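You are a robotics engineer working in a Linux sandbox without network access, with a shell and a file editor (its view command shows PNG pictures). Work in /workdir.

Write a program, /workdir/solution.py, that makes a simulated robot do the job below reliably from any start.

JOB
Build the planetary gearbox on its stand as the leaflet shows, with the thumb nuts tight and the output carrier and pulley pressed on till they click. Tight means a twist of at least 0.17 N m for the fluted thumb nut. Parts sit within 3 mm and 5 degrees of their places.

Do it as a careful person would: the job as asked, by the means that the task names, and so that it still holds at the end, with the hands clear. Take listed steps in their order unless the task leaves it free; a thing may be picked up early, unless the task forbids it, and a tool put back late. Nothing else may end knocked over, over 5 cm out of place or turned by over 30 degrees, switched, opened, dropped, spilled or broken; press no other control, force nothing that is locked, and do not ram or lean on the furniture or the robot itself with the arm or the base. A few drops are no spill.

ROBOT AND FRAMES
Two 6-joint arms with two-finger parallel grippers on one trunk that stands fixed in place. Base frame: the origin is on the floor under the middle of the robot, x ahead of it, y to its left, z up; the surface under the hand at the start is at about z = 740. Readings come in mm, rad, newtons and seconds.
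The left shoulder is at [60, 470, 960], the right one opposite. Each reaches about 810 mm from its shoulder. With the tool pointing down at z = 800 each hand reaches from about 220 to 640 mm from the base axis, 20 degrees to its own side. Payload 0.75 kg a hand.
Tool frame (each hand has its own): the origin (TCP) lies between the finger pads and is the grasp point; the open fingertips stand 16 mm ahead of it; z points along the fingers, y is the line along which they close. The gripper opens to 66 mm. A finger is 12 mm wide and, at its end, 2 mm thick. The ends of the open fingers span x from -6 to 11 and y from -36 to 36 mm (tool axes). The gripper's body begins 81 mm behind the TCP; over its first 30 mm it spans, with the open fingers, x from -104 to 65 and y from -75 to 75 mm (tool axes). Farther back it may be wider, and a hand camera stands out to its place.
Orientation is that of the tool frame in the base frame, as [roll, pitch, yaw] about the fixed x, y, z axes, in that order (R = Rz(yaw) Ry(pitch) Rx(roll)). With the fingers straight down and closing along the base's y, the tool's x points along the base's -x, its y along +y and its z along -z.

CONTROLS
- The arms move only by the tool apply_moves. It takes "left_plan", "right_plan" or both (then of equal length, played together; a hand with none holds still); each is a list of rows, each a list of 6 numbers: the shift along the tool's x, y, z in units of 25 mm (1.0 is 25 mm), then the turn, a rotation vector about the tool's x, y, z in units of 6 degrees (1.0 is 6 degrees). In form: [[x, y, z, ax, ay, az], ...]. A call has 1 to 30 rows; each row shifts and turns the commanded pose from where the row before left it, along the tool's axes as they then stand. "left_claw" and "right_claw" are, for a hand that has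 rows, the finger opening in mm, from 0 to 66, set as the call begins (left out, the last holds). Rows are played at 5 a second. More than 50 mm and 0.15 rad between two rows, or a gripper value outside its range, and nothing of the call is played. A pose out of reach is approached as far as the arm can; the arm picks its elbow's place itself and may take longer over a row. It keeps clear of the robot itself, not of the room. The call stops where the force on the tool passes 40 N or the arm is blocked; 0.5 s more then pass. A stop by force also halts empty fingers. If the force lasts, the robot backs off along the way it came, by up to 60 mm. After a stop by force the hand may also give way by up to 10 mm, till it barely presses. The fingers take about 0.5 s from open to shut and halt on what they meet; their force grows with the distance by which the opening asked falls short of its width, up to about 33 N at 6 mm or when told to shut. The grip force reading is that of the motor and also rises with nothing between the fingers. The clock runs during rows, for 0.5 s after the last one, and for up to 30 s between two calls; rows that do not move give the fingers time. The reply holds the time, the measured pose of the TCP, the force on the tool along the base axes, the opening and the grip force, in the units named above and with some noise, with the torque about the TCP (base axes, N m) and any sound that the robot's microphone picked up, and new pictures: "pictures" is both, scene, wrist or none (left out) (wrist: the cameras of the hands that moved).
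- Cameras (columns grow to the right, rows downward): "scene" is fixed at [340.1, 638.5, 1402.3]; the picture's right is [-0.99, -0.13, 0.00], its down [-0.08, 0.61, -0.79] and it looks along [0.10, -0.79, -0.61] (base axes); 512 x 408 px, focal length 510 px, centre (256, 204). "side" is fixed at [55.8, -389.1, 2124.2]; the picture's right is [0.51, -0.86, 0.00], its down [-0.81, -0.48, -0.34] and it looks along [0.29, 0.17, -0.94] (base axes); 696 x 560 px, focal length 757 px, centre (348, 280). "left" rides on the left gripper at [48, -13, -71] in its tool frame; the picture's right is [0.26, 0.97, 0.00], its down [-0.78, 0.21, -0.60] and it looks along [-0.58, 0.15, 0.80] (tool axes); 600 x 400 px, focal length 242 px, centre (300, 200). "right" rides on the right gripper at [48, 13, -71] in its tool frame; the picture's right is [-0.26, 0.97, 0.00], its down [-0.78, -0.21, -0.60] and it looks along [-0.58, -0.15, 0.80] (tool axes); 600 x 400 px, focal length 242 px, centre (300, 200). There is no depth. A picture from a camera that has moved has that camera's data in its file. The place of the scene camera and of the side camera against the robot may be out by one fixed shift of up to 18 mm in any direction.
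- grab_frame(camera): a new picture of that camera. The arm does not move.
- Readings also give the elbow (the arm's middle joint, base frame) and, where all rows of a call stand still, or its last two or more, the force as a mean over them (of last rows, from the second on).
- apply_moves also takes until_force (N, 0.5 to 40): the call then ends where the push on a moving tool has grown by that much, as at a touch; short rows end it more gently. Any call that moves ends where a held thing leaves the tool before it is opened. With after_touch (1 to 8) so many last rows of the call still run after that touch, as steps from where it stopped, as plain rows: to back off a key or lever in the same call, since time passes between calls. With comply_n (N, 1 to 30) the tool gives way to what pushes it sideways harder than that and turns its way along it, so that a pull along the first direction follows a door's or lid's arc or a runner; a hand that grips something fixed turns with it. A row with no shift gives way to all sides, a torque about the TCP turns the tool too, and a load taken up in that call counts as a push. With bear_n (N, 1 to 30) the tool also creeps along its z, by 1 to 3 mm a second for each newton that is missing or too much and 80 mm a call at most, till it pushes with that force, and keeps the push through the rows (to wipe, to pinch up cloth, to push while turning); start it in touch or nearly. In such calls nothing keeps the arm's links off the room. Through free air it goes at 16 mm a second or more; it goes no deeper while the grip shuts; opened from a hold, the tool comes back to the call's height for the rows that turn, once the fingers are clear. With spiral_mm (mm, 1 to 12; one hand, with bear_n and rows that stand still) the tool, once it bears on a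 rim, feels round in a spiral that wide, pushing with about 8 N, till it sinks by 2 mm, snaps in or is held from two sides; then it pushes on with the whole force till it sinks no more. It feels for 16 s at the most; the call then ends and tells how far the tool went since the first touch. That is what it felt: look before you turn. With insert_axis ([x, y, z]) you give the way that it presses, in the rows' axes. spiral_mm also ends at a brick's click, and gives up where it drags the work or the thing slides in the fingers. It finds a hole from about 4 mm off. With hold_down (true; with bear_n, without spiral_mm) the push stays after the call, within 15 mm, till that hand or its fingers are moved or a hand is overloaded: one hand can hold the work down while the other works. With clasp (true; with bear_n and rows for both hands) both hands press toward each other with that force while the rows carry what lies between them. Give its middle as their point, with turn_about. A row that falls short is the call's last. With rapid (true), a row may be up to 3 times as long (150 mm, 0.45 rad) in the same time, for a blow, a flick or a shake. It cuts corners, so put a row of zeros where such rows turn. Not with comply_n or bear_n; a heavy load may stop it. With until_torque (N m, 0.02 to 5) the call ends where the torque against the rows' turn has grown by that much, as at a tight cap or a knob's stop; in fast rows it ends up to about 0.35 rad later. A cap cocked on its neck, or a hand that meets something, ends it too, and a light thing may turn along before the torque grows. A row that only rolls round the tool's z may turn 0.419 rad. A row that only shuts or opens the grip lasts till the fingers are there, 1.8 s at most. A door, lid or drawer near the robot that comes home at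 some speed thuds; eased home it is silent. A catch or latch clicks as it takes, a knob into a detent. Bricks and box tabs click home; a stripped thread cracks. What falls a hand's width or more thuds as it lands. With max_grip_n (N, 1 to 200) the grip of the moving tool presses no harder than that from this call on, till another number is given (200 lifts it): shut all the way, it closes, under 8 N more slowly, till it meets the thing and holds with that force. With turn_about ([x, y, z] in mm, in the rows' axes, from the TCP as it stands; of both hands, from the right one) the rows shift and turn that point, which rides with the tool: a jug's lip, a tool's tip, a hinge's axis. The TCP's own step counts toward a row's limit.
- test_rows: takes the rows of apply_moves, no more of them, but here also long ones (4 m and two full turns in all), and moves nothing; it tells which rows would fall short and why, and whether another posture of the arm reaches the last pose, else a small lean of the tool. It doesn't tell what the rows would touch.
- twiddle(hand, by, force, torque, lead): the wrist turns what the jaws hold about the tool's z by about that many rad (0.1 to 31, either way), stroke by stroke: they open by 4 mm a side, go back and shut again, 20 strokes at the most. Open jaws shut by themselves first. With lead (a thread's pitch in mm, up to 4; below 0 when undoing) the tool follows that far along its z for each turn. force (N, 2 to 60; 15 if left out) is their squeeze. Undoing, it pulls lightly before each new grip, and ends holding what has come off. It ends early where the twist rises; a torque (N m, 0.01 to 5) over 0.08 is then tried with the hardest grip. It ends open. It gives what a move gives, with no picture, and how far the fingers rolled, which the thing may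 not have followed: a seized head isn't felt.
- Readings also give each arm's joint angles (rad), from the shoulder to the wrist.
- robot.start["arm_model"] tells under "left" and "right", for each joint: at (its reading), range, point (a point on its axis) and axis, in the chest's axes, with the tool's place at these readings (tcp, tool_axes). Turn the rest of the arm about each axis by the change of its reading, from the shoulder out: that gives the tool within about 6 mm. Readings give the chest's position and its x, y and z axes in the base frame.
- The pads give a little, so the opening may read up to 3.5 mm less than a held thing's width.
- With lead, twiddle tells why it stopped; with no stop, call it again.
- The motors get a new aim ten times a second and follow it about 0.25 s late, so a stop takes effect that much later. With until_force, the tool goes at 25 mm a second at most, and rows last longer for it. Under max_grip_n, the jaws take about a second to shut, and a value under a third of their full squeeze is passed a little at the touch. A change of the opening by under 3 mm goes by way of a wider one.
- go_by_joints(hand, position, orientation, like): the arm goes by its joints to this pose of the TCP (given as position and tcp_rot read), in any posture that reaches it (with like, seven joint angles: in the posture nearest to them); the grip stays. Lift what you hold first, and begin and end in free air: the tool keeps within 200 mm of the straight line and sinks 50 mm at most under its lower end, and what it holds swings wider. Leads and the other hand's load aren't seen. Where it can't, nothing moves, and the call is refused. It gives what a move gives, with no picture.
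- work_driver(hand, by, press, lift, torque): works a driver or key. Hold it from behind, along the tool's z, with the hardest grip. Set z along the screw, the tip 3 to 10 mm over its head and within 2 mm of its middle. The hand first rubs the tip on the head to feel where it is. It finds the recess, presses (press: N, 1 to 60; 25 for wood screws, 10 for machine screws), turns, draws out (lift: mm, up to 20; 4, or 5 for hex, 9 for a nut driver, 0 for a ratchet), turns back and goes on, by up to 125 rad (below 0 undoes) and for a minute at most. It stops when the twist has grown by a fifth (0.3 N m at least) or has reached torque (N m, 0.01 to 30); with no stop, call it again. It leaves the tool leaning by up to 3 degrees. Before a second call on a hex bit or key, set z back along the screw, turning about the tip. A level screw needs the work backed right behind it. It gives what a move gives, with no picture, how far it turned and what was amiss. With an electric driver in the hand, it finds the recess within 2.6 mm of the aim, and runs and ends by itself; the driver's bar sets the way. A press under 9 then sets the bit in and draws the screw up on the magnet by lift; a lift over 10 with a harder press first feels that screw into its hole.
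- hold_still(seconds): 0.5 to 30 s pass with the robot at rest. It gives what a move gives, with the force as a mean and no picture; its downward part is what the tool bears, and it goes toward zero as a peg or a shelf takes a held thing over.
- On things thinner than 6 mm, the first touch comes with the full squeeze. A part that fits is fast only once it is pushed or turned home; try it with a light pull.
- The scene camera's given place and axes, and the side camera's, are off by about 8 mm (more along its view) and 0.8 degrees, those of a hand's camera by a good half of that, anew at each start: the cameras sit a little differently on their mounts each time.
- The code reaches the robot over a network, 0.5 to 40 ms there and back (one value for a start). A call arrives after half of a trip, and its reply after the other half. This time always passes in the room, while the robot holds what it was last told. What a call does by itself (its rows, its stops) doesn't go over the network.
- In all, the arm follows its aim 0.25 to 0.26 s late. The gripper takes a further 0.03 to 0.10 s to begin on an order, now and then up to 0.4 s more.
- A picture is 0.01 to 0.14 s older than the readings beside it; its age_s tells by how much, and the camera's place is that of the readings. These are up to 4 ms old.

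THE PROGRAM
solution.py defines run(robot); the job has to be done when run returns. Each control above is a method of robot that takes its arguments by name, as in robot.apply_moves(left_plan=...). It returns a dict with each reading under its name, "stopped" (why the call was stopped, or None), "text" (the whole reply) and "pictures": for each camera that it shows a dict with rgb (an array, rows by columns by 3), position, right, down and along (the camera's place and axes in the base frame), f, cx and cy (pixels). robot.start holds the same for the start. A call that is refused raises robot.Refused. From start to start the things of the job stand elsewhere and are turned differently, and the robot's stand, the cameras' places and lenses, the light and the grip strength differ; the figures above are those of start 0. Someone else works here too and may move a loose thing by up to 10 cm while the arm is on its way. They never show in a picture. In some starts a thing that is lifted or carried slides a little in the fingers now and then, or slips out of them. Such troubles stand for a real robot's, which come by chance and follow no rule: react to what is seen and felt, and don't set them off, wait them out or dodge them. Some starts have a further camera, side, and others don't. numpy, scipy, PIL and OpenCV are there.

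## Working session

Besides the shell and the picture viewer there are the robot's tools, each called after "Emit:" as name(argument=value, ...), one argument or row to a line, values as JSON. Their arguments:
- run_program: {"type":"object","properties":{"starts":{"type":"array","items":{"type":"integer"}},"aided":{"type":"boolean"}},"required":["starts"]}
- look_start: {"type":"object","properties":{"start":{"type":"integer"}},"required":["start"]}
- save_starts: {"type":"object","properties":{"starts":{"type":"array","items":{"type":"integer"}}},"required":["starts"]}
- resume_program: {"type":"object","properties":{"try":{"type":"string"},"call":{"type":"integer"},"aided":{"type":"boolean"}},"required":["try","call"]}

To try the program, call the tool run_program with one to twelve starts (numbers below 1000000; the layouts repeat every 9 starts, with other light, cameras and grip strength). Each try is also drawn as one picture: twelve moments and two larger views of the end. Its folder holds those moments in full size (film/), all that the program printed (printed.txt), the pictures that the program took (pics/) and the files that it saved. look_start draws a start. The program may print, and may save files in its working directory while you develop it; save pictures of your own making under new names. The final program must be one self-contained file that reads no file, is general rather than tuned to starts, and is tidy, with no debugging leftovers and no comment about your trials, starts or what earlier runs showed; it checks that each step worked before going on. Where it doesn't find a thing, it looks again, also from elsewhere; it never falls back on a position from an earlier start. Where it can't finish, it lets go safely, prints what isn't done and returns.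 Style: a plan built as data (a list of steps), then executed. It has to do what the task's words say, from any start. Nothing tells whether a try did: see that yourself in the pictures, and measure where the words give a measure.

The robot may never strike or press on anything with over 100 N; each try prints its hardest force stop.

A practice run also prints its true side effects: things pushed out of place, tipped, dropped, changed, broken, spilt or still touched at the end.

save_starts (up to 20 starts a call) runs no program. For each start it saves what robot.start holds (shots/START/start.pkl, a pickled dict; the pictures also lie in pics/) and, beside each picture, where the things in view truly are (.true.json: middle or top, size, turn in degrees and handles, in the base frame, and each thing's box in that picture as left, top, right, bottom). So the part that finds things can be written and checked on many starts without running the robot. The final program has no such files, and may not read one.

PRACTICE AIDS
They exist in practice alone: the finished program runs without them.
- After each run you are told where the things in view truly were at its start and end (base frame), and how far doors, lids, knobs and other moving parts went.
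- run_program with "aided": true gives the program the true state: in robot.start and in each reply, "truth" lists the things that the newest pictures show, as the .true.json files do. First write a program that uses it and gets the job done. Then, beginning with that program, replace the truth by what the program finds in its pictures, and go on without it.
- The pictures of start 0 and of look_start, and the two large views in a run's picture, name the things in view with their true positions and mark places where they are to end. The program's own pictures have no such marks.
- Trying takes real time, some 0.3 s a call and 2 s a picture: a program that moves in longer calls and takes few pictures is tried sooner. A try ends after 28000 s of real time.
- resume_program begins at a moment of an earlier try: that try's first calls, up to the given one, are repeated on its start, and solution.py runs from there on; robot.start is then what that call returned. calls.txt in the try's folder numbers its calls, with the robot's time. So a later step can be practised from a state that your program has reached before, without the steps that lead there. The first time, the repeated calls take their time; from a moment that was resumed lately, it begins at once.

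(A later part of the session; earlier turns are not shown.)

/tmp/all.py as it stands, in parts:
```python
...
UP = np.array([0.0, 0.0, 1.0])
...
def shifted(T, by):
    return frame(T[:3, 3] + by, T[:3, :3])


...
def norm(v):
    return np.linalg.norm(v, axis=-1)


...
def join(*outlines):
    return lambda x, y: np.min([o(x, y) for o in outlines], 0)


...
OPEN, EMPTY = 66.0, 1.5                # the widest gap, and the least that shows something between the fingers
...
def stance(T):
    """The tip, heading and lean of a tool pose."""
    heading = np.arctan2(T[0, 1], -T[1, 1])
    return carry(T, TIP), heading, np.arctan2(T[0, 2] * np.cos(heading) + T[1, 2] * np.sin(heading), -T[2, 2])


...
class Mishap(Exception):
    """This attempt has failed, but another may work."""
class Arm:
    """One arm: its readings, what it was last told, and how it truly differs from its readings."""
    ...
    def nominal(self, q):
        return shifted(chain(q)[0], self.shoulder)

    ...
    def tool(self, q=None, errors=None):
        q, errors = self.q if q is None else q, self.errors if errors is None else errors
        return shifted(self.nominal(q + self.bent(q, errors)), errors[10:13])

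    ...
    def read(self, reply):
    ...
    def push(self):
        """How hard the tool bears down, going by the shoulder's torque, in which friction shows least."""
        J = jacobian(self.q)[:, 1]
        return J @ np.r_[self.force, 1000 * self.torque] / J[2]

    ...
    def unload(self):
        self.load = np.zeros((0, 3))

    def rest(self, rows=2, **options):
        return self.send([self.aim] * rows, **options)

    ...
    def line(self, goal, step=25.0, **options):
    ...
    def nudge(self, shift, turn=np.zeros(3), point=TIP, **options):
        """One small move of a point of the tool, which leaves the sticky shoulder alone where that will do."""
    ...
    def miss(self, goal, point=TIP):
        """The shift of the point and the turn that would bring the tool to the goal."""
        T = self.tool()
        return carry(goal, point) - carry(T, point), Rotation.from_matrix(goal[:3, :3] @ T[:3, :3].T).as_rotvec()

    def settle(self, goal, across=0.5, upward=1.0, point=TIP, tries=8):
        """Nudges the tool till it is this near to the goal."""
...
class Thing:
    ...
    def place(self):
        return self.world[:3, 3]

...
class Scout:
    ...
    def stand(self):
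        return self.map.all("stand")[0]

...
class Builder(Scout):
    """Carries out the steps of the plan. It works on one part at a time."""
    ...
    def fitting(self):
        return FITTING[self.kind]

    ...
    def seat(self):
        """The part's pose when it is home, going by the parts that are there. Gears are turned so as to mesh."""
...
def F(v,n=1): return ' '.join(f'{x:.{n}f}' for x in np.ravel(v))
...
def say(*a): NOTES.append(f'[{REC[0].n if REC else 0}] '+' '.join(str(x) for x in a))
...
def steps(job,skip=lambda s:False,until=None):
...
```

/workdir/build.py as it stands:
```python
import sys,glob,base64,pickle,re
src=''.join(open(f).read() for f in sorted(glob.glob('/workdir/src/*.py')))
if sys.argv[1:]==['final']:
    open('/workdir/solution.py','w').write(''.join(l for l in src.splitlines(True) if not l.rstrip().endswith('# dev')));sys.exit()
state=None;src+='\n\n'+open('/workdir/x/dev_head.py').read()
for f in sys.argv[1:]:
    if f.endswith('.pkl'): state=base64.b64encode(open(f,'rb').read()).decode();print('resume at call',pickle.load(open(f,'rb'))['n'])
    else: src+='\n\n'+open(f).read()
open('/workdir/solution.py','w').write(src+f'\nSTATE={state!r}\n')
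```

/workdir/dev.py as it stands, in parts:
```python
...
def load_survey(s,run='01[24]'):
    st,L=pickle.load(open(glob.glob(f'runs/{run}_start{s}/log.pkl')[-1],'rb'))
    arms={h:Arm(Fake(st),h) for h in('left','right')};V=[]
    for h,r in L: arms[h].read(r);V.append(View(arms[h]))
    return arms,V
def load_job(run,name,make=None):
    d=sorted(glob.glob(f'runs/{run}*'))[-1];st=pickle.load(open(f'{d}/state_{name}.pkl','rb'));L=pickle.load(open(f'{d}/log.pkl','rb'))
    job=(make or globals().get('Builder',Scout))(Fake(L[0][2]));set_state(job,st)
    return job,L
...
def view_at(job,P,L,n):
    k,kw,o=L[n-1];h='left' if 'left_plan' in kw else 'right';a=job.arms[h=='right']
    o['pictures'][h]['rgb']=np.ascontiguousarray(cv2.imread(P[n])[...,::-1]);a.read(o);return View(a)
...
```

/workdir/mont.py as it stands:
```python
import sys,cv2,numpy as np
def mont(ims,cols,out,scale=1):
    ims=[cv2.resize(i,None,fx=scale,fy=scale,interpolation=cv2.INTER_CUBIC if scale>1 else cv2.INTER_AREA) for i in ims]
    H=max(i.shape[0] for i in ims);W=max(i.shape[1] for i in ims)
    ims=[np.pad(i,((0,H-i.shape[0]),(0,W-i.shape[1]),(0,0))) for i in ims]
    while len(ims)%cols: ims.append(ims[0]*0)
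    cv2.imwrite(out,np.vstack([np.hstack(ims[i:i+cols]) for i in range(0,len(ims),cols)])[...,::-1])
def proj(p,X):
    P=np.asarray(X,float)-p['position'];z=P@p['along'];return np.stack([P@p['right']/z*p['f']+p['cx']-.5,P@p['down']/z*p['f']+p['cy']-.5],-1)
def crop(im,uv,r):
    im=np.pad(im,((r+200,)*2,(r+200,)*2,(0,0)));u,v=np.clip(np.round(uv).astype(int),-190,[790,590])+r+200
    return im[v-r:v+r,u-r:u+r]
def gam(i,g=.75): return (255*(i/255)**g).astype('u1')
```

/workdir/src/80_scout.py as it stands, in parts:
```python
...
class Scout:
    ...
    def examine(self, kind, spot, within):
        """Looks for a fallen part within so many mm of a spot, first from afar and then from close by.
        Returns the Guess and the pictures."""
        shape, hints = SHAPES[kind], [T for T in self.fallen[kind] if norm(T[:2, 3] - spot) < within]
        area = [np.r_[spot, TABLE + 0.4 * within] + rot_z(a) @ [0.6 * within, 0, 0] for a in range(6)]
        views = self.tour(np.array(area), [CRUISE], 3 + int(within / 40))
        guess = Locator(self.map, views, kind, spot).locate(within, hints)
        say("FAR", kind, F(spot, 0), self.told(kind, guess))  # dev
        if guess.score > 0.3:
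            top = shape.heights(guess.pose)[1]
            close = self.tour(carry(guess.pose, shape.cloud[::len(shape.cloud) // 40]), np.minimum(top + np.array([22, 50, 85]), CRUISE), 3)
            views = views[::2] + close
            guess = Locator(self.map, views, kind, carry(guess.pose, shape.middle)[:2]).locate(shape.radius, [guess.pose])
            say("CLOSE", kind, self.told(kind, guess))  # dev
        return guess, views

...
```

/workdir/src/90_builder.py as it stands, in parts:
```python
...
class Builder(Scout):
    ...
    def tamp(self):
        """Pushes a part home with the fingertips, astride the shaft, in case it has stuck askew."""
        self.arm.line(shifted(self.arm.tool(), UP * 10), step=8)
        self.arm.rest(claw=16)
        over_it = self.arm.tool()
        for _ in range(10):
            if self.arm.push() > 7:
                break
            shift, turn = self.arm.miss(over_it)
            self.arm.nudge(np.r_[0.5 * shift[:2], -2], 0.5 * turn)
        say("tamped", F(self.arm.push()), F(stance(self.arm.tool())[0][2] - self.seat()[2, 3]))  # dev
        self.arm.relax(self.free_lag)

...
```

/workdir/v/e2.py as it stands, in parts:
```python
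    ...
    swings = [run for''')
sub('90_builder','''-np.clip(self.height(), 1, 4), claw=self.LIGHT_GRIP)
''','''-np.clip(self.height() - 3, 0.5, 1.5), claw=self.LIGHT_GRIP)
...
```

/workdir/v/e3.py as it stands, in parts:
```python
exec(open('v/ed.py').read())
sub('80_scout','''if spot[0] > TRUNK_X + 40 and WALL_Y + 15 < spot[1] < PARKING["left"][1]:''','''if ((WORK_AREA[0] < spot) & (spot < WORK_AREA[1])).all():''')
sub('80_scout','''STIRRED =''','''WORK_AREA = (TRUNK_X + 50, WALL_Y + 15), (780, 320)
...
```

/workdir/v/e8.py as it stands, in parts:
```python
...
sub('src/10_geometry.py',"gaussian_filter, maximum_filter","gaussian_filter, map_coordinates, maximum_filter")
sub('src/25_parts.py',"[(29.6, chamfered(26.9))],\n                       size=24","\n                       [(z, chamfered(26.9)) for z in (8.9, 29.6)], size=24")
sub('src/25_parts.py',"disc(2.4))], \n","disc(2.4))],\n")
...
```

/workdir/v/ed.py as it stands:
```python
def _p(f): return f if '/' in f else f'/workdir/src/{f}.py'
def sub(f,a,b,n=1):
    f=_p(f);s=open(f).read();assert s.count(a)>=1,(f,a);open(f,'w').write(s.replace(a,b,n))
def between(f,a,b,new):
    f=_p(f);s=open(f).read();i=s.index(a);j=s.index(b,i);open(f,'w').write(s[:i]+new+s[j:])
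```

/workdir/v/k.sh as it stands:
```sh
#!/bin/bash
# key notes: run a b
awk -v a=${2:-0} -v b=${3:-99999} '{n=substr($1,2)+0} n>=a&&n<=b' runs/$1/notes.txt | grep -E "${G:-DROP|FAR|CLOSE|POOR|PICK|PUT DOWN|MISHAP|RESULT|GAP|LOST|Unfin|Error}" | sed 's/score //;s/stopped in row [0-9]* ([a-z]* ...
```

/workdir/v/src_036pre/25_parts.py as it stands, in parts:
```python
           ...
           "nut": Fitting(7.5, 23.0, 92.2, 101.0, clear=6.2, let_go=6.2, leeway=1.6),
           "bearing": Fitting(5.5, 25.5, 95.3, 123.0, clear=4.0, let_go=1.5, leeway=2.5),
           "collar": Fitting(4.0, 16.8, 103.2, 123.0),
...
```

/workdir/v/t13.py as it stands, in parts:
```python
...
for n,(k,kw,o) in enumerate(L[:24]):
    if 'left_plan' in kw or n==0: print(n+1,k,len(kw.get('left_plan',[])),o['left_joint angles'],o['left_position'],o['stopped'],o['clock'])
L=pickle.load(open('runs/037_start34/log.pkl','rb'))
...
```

View /workdir/v/a.png

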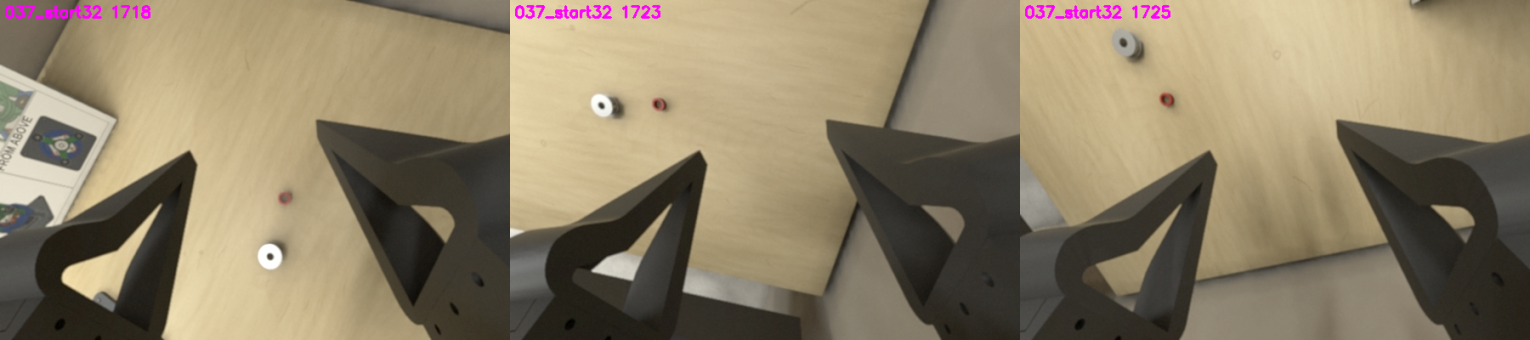

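```bash
cd /workdir && G="FAR|CLOSE|POOR|PICK|PUT DOWN|MISHAP|GAP|LOST|PLACED|near|tamped|ENTER|TURN" W=150 v/k.sh 037_start31 1380 1660 | head -40; echo; G="FAR|CLOSE|POOR|PICK|PUT DOWN|MISHAP|GAP|LOST|PLACED|near|tamped|ENTER|TURN|held" W=170 v/k.sh 037_start34 1430 1700 | head -50
```

```text
[1382] TURN 11.2 24.7 37.4
[1384] TURN 11.3 24.9 37.0
[1425] tamped 7.3 8.3
[1428] near bearing True off -1.8 0.7 5.9 | -4.5 13.6 0.4
[1431] PLACED bearing True off -1.8 0.7 5.9 | -4.5 13.6 0.5 truth [535.0, -63.0, 898.0] yaw -101.0 tilt 8
[1431] MISHAP it did not stay where it was put
[1447] FAR bearing 588 -44 0.70/0.58 at 508 -67 747 tilt 14 truth 509 -67 747 tilt 165
[1461] CLOSE bearing 0.81/0.62 at 508 -67 747 tilt 15 truth 509 -67 747 tilt 165
[1461] ENTER bearing 0.00/0.00 at 508 -67 747 tilt 15 truth 509 -67 747 tilt 165
[1461] PICK bearing right 21.1 47.4 roll 6.2 25.5 42.5 12.7
[1475] TURN 10.8 54.1 33.1
[1477] TURN 11.8 54.2 32.9
[1520] tamped 5.0 8.8
[1523] near bearing True off -2.2 1.6 4.6 | 0.6 6.8 0.8
[1526] PLACED bearing True off -2.3 1.6 4.6 | 0.6 6.8 0.8 truth [551.0, -89.0, 907.0] yaw 14.0 tilt 173
[1526] MISHAP it did not stay where it was put
[1544] FAR bearing 588 -44 0.70/0.65 at 512 -112 744 tilt 0 truth 513 -113 744 tilt 0
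[1558] CLOSE bearing 0.75/0.64 at 512 -112 744 tilt 0 truth 513 -113 744 tilt 0
[1558] ENTER bearing 0.00/0.00 at 512 -112 744 tilt 0 truth 513 -113 744 tilt 0
[1558] PICK bearing right 87.4 38.0 roll 0.0 25.5 42.5 14.0
[1571] TURN 11.4 24.5 38.3
[1573] TURN 11.3 24.5 37.9
[1609] tamped 4.6 10.2
[1612] near bearing True off -0.5 0.1 -0.1 | 0.1 0.0 0.0
[1615] PLACED bearing True off -0.4 0.1 0.1 | 0.1 0.1 0.0 truth [584.0, -40.0, 839.0] yaw 157.0 tilt 0
[1615] PICK collar right 90.2 38.0 roll -0.0 16.8 33.8 10.8
[1630] TURN 8.4 69.4 38.1
[1632] TURN 8.5 69.6 39.0
[1655] near collar True off -0.3 1.1 2.6 | 1.0 0.7 0.1
[1658] PLACED collar True off -0.4 1.6 -0.5 | 1.7 1.1 0.2 truth [585.0, -40.0, 847.0] yaw -97.0 tilt 0
[1658] PICK pulley right 41.0 38.0 roll -0.0 28.0 45.0 12.8

[1432]  held True off 121.2 -238.4 -72.4 | 1.3 -0.2 7.2 F 4.7 0.8 -2.6 push -1.2 gap 24.4 truth [704.0, -278.0, 767.0] yaw -63.0 tilt 0
[1433] TURN 11.8 20.6 36.8
[1436]  held True off 2.6 2.3 69.4 | -0.1 -0.6 -0.5 F -3.9 -3.7 -0.5 push -0.7 gap 24.4 truth [588.0, -38.0, 910.0] yaw -71.0 tilt 1
[1436] TURN 11.9 20.6 36.9
[1438]  held True off 0.9 -1.3 43.6 | 0.0 0.1 -0.1 F 0.9 0.7 1.3 push 1.3 gap 24.4 truth [586.0, -41.0, 884.0] yaw -70.0 tilt 1
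[1440]  held True off 0.5 -0.4 34.9 | 0.1 0.1 -0.3 F 0.6 0.7 1.0 push 1.0 gap 24.4 truth [586.0, -40.0, 875.0] yaw -71.0 tilt 1
[1445]  held True off 0.1 0.3 32.0 | -0.2 0.1 -0.2 F -2.5 -2.7 0.2 push -0.3 gap 24.4 truth [585.0, -40.0, 872.0] yaw -70.0 tilt 1
[1462]  held True off -0.4 -0.1 4.1 | 0.5 0.1 -0.1 F -1.8 -2.2 2.9 push 2.6 gap 24.4 truth [585.0, -40.0, 844.0] yaw -70.0 tilt 1
[1474]  held True off 0.0 -0.0 4.4 | 0.1 0.0 -0.1 F -3.4 -2.9 6.7 push 6.1 gap 24.4 truth [585.0, -40.0, 845.0] yaw -70.0 tilt 2
[1484]  held True off 0.1 0.1 4.6 | -0.1 -0.1 0.1 F -2.3 -1.6 6.2 push 6.0 gap 24.4 truth [585.0, -40.0, 845.0] yaw -70.0 tilt 3
[1494]  held True off 0.3 -0.4 4.3 | 0.5 -0.4 0.2 F 0.5 -0.5 2.4 push 2.5 gap 24.4 truth [586.0, -40.0, 844.0] yaw -69.0 tilt 5
[1504]  held True off 0.3 -0.4 4.3 | 0.2 -0.4 -0.0 F 2.7 1.6 3.4 push 3.8 gap 24.4 truth [586.0, -40.0, 844.0] yaw -69.0 tilt 6
[1511] MISHAP it would not go in
[1512] TURN 11.6 20.8 35.9
[1514]  held True off 4.4 -1.4 70.2 | 0.1 -1.5 -0.2 F 2.0 2.1 -1.0 push -0.9 gap 24.4 truth [590.0, -41.0, 910.0] yaw -69.0 tilt 7
[1514] TURN 11.4 20.7 35.2
[1516]  held True off 0.9 1.5 43.4 | 0.0 0.4 -0.2 F 0.8 1.1 0.8 push 0.8 gap 24.4 truth [586.0, -38.0, 883.0] yaw -69.0 tilt 5
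[1518]  held True off 0.3 0.7 33.1 | -0.2 -0.3 0.3 F 5.2 4.9 -0.7 push 0.1 gap 24.4 truth [586.0, -39.0, 873.0] yaw -68.0 tilt 6
[1520]  held True off -0.3 0.5 33.4 | -0.2 -0.3 -0.0 F 1.2 1.1 -1.5 push -1.1 gap 24.4 truth [585.0, -40.0, 873.0] yaw -69.0 tilt 5
[1539]  held True off 0.3 0.3 5.1 | 0.1 -0.3 -0.3 F -3.4 -2.0 5.3 push 4.6 gap 24.4 truth [586.0, -39.0, 845.0] yaw -69.0 tilt 5
[1549]  held True off 0.3 0.5 5.1 | -0.2 0.5 -0.3 F -2.7 -2.0 5.1 push 4.6 gap 24.4 truth [586.0, -39.0, 845.0] yaw -69.0 tilt 5
[1560]  held True off 0.1 0.3 5.0 | -0.2 0.2 -0.2 F -3.9 -4.0 6.7 push 6.1 gap 24.4 truth [586.0, -40.0, 845.0] yaw -69.0 tilt 5
[1570]  held True off 0.3 -0.5 4.8 | -0.2 0.1 0.1 F 3.9 2.8 2.9 push 3.6 gap 24.4 truth [586.0, -40.0, 844.0] yaw -68.0 tilt 5
[1581]  held True off 0.6 -0.3 4.8 | -0.0 -0.0 -0.1 F -7.5 -6.8 7.6 push 6.2 gap 24.8 truth [586.0, -40.0, 844.0] yaw -67.0 tilt 5
[1588] MISHAP it would not go in
[1589] PUT DOWN 6.3 490.0 -40.0 tilt 0.0 0.0 20.3 35.3 1
[1591]  held True off -96.1 -1.1 70.9 | -0.9 -1.9 -0.8 F 3.0 3.8 -0.6 push -0.4 gap 24.8 truth [489.0, -41.0, 911.0] yaw -68.0 tilt 6
[1593]  held True off -96.1 -5.2 -65.9 | -0.2 -1.9 -0.3 F -0.7 -0.9 0.8 push 0.4 gap 24.8 truth [489.0, -44.0, 775.0] yaw -67.0 tilt 5
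[1618] FAR bearing 589 -37 0.84/0.73 at 487 -41 744 tilt 0 truth 487 -40 744 tilt 0
[1633] CLOSE bearing 0.78/0.68 at 487 -41 744 tilt 0 truth 487 -40 744 tilt 0
[1633] ENTER bearing 0.00/0.00 at 487 -41 744 tilt 0 truth 487 -40 744 tilt 0
[1633] PICK bearing right 69.2 38.0 roll 0.0 25.5 42.5 12.7
[1646]  held True off -96.1 -1.9 -67.4 | 1.5 0.4 24.0 F 2.5 1.8 -2.5 push -1.4 gap 24.4 truth [489.0, -41.0, 773.0] yaw -67.0 tilt 0
[1647] TURN 11.1 55.4 36.8
[1649]  held True off 2.0 1.7 68.8 | 0.4 -0.1 0.4 F -5.0 -3.7 -0.8 push -1.0 gap 24.4 truth [587.0, -39.0, 908.0] yaw -81.0 tilt 1
[1649] TURN 12.1 55.4 37.1
[1651]  held True off 2.1 1.8 43.5 | 0.1 0.1 0.3 F 0.8 0.4 1.1 push 1.1 gap 24.4 truth [587.0, -38.0, 883.0] yaw -81.0 tilt 2
[1653]  held True off -0.2 -0.6 31.3 | -0.5 0.4 -0.4 F 5.4 3.8 -0.8 push -0.1 gap 24.4 truth [585.0, -41.0, 871.0] yaw -81.0 tilt 2
[1659]  held True off 0.5 0.0 31.8 | 0.2 -0.4 -0.1 F 4.9 3.6 -0.9 push -0.2 gap 24.4 truth [585.0, -40.0, 871.0] yaw -81.0 tilt 1
[1691] tamped 6.7 10.6
[1694] near bearing True off -0.5 -0.1 -0.3 | 0.2 0.1 0.0
[1697] PLACED bearing True off -0.5 -0.1 0.3 | 0.3 0.1 0.0 truth [585.0, -40.0, 839.0] yaw -81.0 tilt 0
[1697] PICK collar right 35.3 38.0 roll 0.1 16.8 33.8 10.5
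```

```bash
cd /workdir && cat > v/t14.py <<'E'
from dev import *
import re
for s in [3,27,28,29,30,31,32,33,34,35,36,37]:
    d=f'runs/037_start{s}';N=open(d+'/notes.txt').read()
    job,L=load_job(f'037_start{s}','bearing0_fit')
    for m in re.finditer(r'\[(\d+)\] tamped',N):
        n=int(m[1]);a=job.arms[1];i=n-1
        while not(L[i][1].get('right_claw',0)>27): i-=1
        out=[]
        for k,kw,o in L[i-4:n+2]:
            a.read(o);out.append(f"{stance(a.tool())[0][2]-835.3:.1f}/{a.push():.0f}"+(f"[{a.gap:.0f}]" if 'right_claw' in kw else ''))
        tr=[(t['centre'][2],t['tilt']) for k,kw,o in L[i-25:i] for t in o.get('truth',[]) if t['name']=='sealed bearing'][-1:]
        print(s,tr,' '.join(out))
E
./py v/t14.py | cut -c1-220; sed -n '/^\[1445\]/,/^\[1475\]/p' runs/037_start34/notes.txt | grep -v look | cut -c1-120 | head -24
```

```text
3 [(839.0, 0)] 22.4/2 22.2/2 21.6/4 21.6/2 21.4/1[33] 39.9/-2 40.9/-2
27 [(843.0, 1)] 8.4/4 8.3/7 8.4/4 8.5/3 9.4/1[31] 12.8/-1 13.4/-2[16] 12.1/-1 12.4/1 11.2/0 10.7/2 10.7/3 10.6/4 10.9/5 10.8/7 10.8/7 26.0/-2
28 [(844.0, 3)] 8.2/3 7.9/7 8.0/4 8.4/2 8.9/0[31] 10.7/-1 11.5/-1[16] 12.7/0 10.4/1 10.3/2 10.3/1 10.4/0 10.4/1 10.3/1 10.3/3 10.2/3 10.1/7 10.8/0 23.9/-1
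29 [(844.0, 1)] 8.7/7 8.7/5 8.7/5 9.1/1 9.7/1[31] 12.8/-3 14.7/-0[25] 15.2/1 15.1/1 14.1/-0 12.0/-0 11.8/-0 9.9/0 9.6/1 9.5/3 10.1/8 11.3/2 36.6/-2
30 [(843.0, 1)] 8.3/4 8.1/2 7.9/6 7.9/3 8.2/2[31] 9.0/-1 12.3/-1[16] 11.8/-0 11.6/-1 10.1/3 10.2/2 10.4/2 10.1/3 10.1/4 10.1/4 10.1/10 10.2/3 22.1/-2
31 [(843.0, 5)] 8.3/3 8.3/4 7.9/9 8.0/8 8.9/1[31] 10.6/-1 11.3/-0[25] 11.9/1 11.8/1 11.1/1 11.5/0 10.0/0 8.7/-0 8.5/2 8.3/5 8.1/7 8.1/7 8.3/5 19.2/-3
31 [(844.0, 175)] 8.4/9 8.6/3 8.6/5 8.8/4 8.6/2[30] 8.9/-2 9.4/-0[25] 9.8/0 9.6/0 9.2/1 9.0/1 8.9/2 8.9/4 8.9/4 8.8/4 8.8/4 8.7/5 8.9/2 18.3/-2
31 [(842.0, 1)] 9.4/0 8.5/2 8.4/4 8.3/3 8.9/0[30] 13.3/-1 13.5/-1[16] 14.4/-1 12.8/1 11.9/-0 11.4/-1 10.7/0 10.4/2 10.5/2 10.4/1 10.3/4 10.2/5 10.5/-0 30.6/-1
32 [(842.0, 2)] 9.2/0 9.2/2 9.0/5 8.9/2 9.3/1[31] 10.7/-1 11.8/-2[16] 11.9/0 11.0/0 10.8/1 10.9/1 11.2/-0 10.9/2 10.8/2 10.7/4 10.7/4 10.7/6 10.9/1 24.7/-2
33 [(843.0, 2)] 9.9/5 9.1/1 8.3/5 8.3/3 8.6/1[30] 12.1/-1 15.6/-1[16] 16.5/-1 14.6/-0 14.7/0 12.6/-0 10.4/0 10.1/3 10.3/2 10.2/4 10.3/6 9.9/5 10.0/1 28.8/-2
34 [(843.0, 1)] 10.1/3 8.6/2 8.4/4 8.3/4 8.9/0[31] 9.3/-1 14.9/-2[16] 15.5/0 13.9/0 12.7/0 11.6/-0 10.8/2 10.7/1 10.5/1 10.6/3 10.6/4 10.6/7 10.8/2 23.7/-1
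35 [(844.0, 3)] 8.9/6 9.1/2 8.4/9 8.5/6 9.4/2[31] 17.5/-1 16.8/-1[16] 17.9/-1 17.4/0 15.4/1 15.1/2 14.7/3 10.8/1 10.7/3 10.8/3 10.7/5 11.1/5 11.1/5 21.7/-1
36 [(841.0, 1)] 8.5/3 8.4/2 8.3/5 8.3/3 8.5/2[31] 15.2/-2 14.6/-2[16] 15.3/-1 13.5/-2 12.1/-1 11.9/-0 10.4/-1 10.2/1 10.2/3 10.1/7 10.6/0 27.0/-1
37 [(845.0, 5)] 8.8/4 8.7/5 8.4/5 8.6/0 10.1/-1[31] 10.1/-1 14.8/-1[16] 16.0/-1 13.5/-0 12.4/-1 11.6/1 11.7/1 11.5/1 11.3/2 10.9/7 11.0/3 27.5/-2
[1445]  held True off 0.1 0.3 32.0 | -0.2 0.1 -0.2 F -2.5 -2.7 0.2 push -0.3 gap 24.4 truth [585.0, -40.0, 872.0] yaw -7
[1457] off 1.5 0.7 4.8 | 0.4 -0.2 0.0 F -1.9 -0.4 6.5 push 6.3 gap 24.4 
[1458] off 1.5 0.7 4.8 | 0.4 -0.2 0.0 F -0.7 -1.8 4.3 push 4.2 gap 24.4 
[1459] off -0.4 -1.2 4.4 | -0.5 0.1 -0.2 F -0.8 -1.6 1.6 push 1.5 gap 24.4 stuck
[1460] off 0.3 -0.3 4.0 | 0.0 -0.1 -0.4 F -2.0 -0.9 6.5 push 6.1 gap 24.4 stuck
[1461] off 0.3 -0.5 4.0 | 0.1 0.3 -0.0 F -1.7 -2.9 3.9 push 3.6 gap 24.4 stuck
[1462]  held True off -0.4 -0.1 4.1 | 0.5 0.1 -0.1 F -1.8 -2.2 2.9 push 2.6 gap 24.4 truth [585.0, -40.0, 844.0] yaw -70
[1463] off -0.7 -0.3 4.3 | 0.2 0.2 0.2 F -2.8 -2.8 0.6 push 0.1 gap 24.4 stuck
[1464] off 0.0 0.1 4.4 | -0.1 -0.4 -0.1 F -6.3 -5.0 3.2 push 2.0 gap 24.4 stuck
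[1465] off 0.2 0.2 4.6 | -0.2 -0.0 0.2 F -9.7 -9.3 6.5 push 4.5 gap 24.4 stuck
[1466] off 0.2 0.2 4.6 | -0.2 -0.0 0.1 F -5.0 -4.8 5.9 push 5.0 gap 24.4 stuck
[1467] off -0.1 0.1 4.6 | -0.1 0.2 -0.0 F -5.8 -5.8 4.9 push 3.8 gap 24.4 stuck
[1468] off 0.0 0.1 4.5 | -0.0 0.2 -0.2 F -4.0 -3.2 6.1 push 5.3 gap 24.4 stuck
[1469] off 0.1 0.1 4.5 | -0.0 0.1 -0.2 F -3.8 -4.4 4.3 push 3.5 gap 24.4 stuck
[1470] off 0.2 0.0 4.5 | -0.3 0.1 0.1 F -5.3 -4.6 6.0 push 5.0 gap 24.4 stuck
[1471] off 0.2 0.1 4.5 | -0.2 0.1 0.1 F -4.6 -4.4 5.9 push 5.1 gap 24.4 stuck
[1472] off -0.2 -0.1 4.4 | -0.1 0.4 -0.5 F -3.8 -3.6 2.3 push 1.6 gap 24.4 stuck
[1473] off -0.0 -0.1 4.4 | -0.2 0.2 -0.2 F -3.1 -3.1 6.2 push 5.5 gap 24.4 stuck
[1474]  held True off 0.0 -0.0 4.4 | 0.1 0.0 -0.1 F -3.4 -2.9 6.7 push 6.1 gap 24.4 truth [585.0, -40.0, 845.0] yaw -70.
[1475] off 0.1 0.3 4.3 | 0.0 0.1 -0.2 F -6.9 -5.6 7.4 push 5.9 gap 24.4 stuck
```

```bash
cd /workdir && cat > v/t15.py <<'E'
from dev import *
for d in sorted(glob.glob('runs/03[347]_start*')):
    L=pickle.load(open(d+'/log.pkl','rb'));k0=0;out=[]
    for n,(k,kw,o) in enumerate(L):
        if o.get('stopped') and 'held thing left' in o['stopped']:
            h='left' if 'left_plan' in kw else 'right';i=n
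            while i>0 and L[i][1].get(h+'_claw')!=0: i-=1
            p0=np.array(L[i][2][h+'_position']);p=np.array(o[h+'_position'])
            path=sum(norm(np.subtract(L[j+1][2][h+'_position'],L[j][2][h+'_position'])) for j in range(i,n))
            out.append(f"[{n+1}] w{L[i][2][h+'_finger_gap']:.0f} +{n-i}calls {o['clock']-L[i][2]['clock']:.0f}s path {path:.0f} at {F(p,0)}")
    if out: print(d[5:],' | '.join(out))
E
./py v/t15.py | cut -c1-260; for s in 30 32 36; do v/k.sh 037_start$s | grep -A5 "slipped" | cut -c1-110 | head -14; done
```

```text
034_start20 [78] w4 +8calls 11s path 366 at 580 -51 839
034_start21 [873] w23 +4calls 7s path 467 at 525 -45 928
034_start23 [57] w5 +9calls 12s path 363 at 581 -48 819
034_start24 [60] w5 +4calls 6s path 210 at 519 35 978
034_start25 [109] w9 +4calls 11s path 154 at 665 212 924 | [240] w13 +4calls 5s path 163 at 439 -125 913 | [542] w23 +4calls 6s path 220 at 664 -331 911 | [1094] w23 +526calls 718s path 2681 at 633 -52 856
037_start29 [1506] w25 +52calls 58s path 678 at 582 -47 857
037_start3 [1503] w16 +29calls 33s path 638 at 577 -44 868
037_start32 [61] w5 +3calls 4s path 125 at 438 9 918 | [1704] w16 +4calls 5s path 185 at 508 -299 920
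037_start35 [1514] w16 +31calls 37s path 567 at 577 -42 869
037_start36 [46] w4 +2calls 2s path 30 at 416 -59 833 | [130] w9 +2calls 2s path 34 at 624 77 804
[1426] MISHAP it has slipped out of the fingers
[1426] LOST at 701.9 -241.3 902.1
[1436] FAR bearing 702 -241 0.81/0.70 at 711 -239 744 tilt 0 truth 709 -240 744 tilt 0
[1449] CLOSE bearing 0.87/0.71 at 711 -239 744 tilt 0 truth 709 -240 744 tilt 0
[1449] PICK bearing right 32.1 38.0 roll 0.0 25.5 42.5 12.6
[1508] PICK collar right 37.2 37.9 roll 0.0 16.8 33.8 10.5
[61] MISHAP it has slipped out of the fingers
[61] LOST at 443.9 29.1 869.3
[72] FAR motor 444 29 0.83/0.66 at 427 21 771 tilt 0 truth 429 24 771 tilt 0
[85] CLOSE motor 0.88/0.65 at 427 21 771 tilt 0 truth 429 24 771 tilt 0
[85] PICK motor right 82.3 50.0 roll 0.0 4.8 21.8 9.4
[137] POOR 3.1 12.4 11.6
--
[1704] MISHAP it has slipped out of the fingers
[1704] LOST at 521.0 -285.5 908.3
[1715] FAR collar 521 -285 -4.80/0.10 at 520 -297 911 tilt 82 truth 495 -312 877 tilt 6
[1725] FAR collar 470 -339 0.22/0.36 at 467 -349 744 tilt 0 truth 461 -345 744 tilt 180
[1808] Unfinished the collar was not found again
[46] MISHAP it has slipped out of the fingers
[46] LOST at 406.2 -45.3 769.1
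[60] FAR motor 406 -45 0.81/0.71 at 401 -57 771 tilt 0 truth 402 -56 771 tilt 0
[76] CLOSE motor 0.88/0.72 at 401 -57 771 tilt 0 truth 402 -56 771 tilt 0
[76] PICK motor right 27.7 30.0 roll -0.0 4.8 21.8 12.1
[116] PICK ring left -12.7 50.1 roll -0.1 9.4 26.4 6.7
[129] MISHAP it has slipped out of the fingers
[129] LOST at 629.0 49.3 767.4
[142] FAR ring 629 49 0.84/0.69 at 630 46 751 tilt 0 truth 638 45 751 tilt 0
[157] CLOSE ring 0.83/0.66 at 630 46 751 tilt 0 truth 638 45 751 tilt 0
[157] POOR 2.9 12.2 11.4
[157] PICK ring left -58.0 42.0 roll -0.0 9.4 26.4 12.2
```

```bash
cd /workdir && awk '{n=substr($1,2)+0} n>=1494&&n<=1520' runs/037_start3/notes.txt | grep -v "look" | cut -c1-150 | head -14; echo; awk '{n=substr($1,2)+0} n>=1507&&n<=1524' runs/037_start35/notes.txt | grep -v "look" | cut -c1-150 | head -14
```

```text
[1499] off 0.8 0.4 0.8 | 0.1 -0.2 -0.2 F -1.5 0.3 3.4 push 3.1 gap 15.5 
[1500] off 0.9 0.6 0.7 | 0.2 -0.4 0.2 F -0.8 0.7 5.9 push 6.0 gap 15.5 stuck
[1503] STOP right stopped in row 4 (right hand): the held thing left the tool; the commanded pose is now the measured one [] 0.64 0.87 0.97 0.28 0.71 
[1504] near collar True off -0.2 0.1 0.2 | 0.1 -0.0 -0.0
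[1507] PLACED collar True off -0.1 0.1 -0.1 | 0.0 -0.0 0.0 truth [585.0, -40.0, 847.0] yaw -80.0 tilt 0
[1507] MARK collar0_fit
[1507] PICK pulley right 57.3 38.0 roll -0.1 28.0 45.0 12.7

[1511] off 1.2 0.2 0.7 | -0.1 0.1 -0.4 F -2.8 -2.1 5.4 push 4.8 gap 15.6 
[1514] STOP right stopped in row 4 (right hand): the held thing left the tool; the commanded pose is now the measured one [] 0.64 0.84 1.03 0.29 0.63 
[1515] near collar True off -0.4 0.5 0.9 | 0.2 -0.0 -0.0
[1518] PLACED collar True off -0.3 0.6 -0.2 | 0.1 -0.1 -0.0 truth [585.0, -39.0, 847.0] yaw -46.0 tilt 0
[1518] MARK collar0_fit
[1518] PICK pulley right -11.5 38.0 roll -0.0 28.0 45.0 12.7
[1523] forget pulley 411.9 -315.5 740.0
[1523] found pulley 466.2 -281.4 740.0 2.2 0.55
[1523] MISHAP it was not where it had been seen
[1523] MARK pulley0_mishap0
```

```bash
cd /workdir && cat > v/e4.py <<'E'
exec(open('v/ed.py').read())
sub('80_scout','if guess.score > 0.3:','if guess.score > 0.1:')
between('90_builder','''        self.arm.line(shifted(self.arm.tool(), UP * 10), step=8)
        self.arm.rest(claw=16)''','''        say("tamped"''','''        tip = stance(self.arm.tool())[0]
        over_it = shifted(self.arm.tool(), UP * (self.seat()[2, 3] + 21 - tip[2]))
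        self.arm.line(shifted(over_it, 6 * UP), step=8)
        self.arm.settle(over_it, 1.5, 3)
        self.arm.rest(claw=16)
        for _ in range(18):
            if self.arm.push() > 7:
                break
            shift, turn = self.arm.miss(over_it)
            self.arm.nudge(np.r_[0.5 * shift[:2], -2], 0.5 * turn)
''')
sub('25_parts','clear=4.0, let_go=1.5, leeway=2.5)','clear=4.0, let_go=2.8)')
E
./py v/e4.py; cat > x/i.py <<'E'
INJ=dict(left=None,rng=None,p=0.4,job=None,count={})
_send,_lift=Arm.send,Builder.lift
def send(self,aims,claw=None,**o):
    if len(self.load) and INJ['left'] is not None and claw is None and 'pictures' not in o:
        d=np.cumsum(norm(np.diff([self.nominal(q)[:3,3] for q in [self.aim,*aims]],axis=0)))
        if d[-1]>INJ['left']:
            k=int(np.searchsorted(d,INJ['left']));INJ['left']=None
            if k: _send(self,aims[:k],**o)
            job=INJ['job'];self.unload();key=(job.kind,job.number);INJ['count'][key]=INJ['count'].get(key,0)+1
            _send(self,aims[k:k+1],**{self.side+'_claw':min(self.gap+14,66)});say('DROP',job.kind,F(job.part.place,0))
            _send(self,[self.aim]*2,claw=0)
            if self.gap>EMPTY: _send(self,[self.aim]*2,claw=min(self.gap+14,66));self.gap=0.0
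            raise Mishap('injected')
        INJ['left']-=d[-1]
    return _send(self,aims,claw,**o)
def lift(self,way,terrain):
    INJ['left']=None
    if INJ['rng'] is not None and self.direct and (self.kind,self.number) not in INJ['count'] and INJ['rng'].random()<INJ['p']:
        INJ['left']=INJ['rng'].uniform(40,160+norm(self.part.place[:2]-self.stand.place[:2])+165-self.fitting.entry-self.fitting.pinch)
    _lift(self,way,terrain)
Arm.send,Builder.lift=send,lift
def main(job):
    INJ['job']=job;INJ['rng']=np.random.default_rng(int(abs(job.arms[1].q).sum()*1e5))
    steps(job,skip=lambda s:s[0]=='tighten')
E
./py build.py x/i.py
```

```text
(no output)
```

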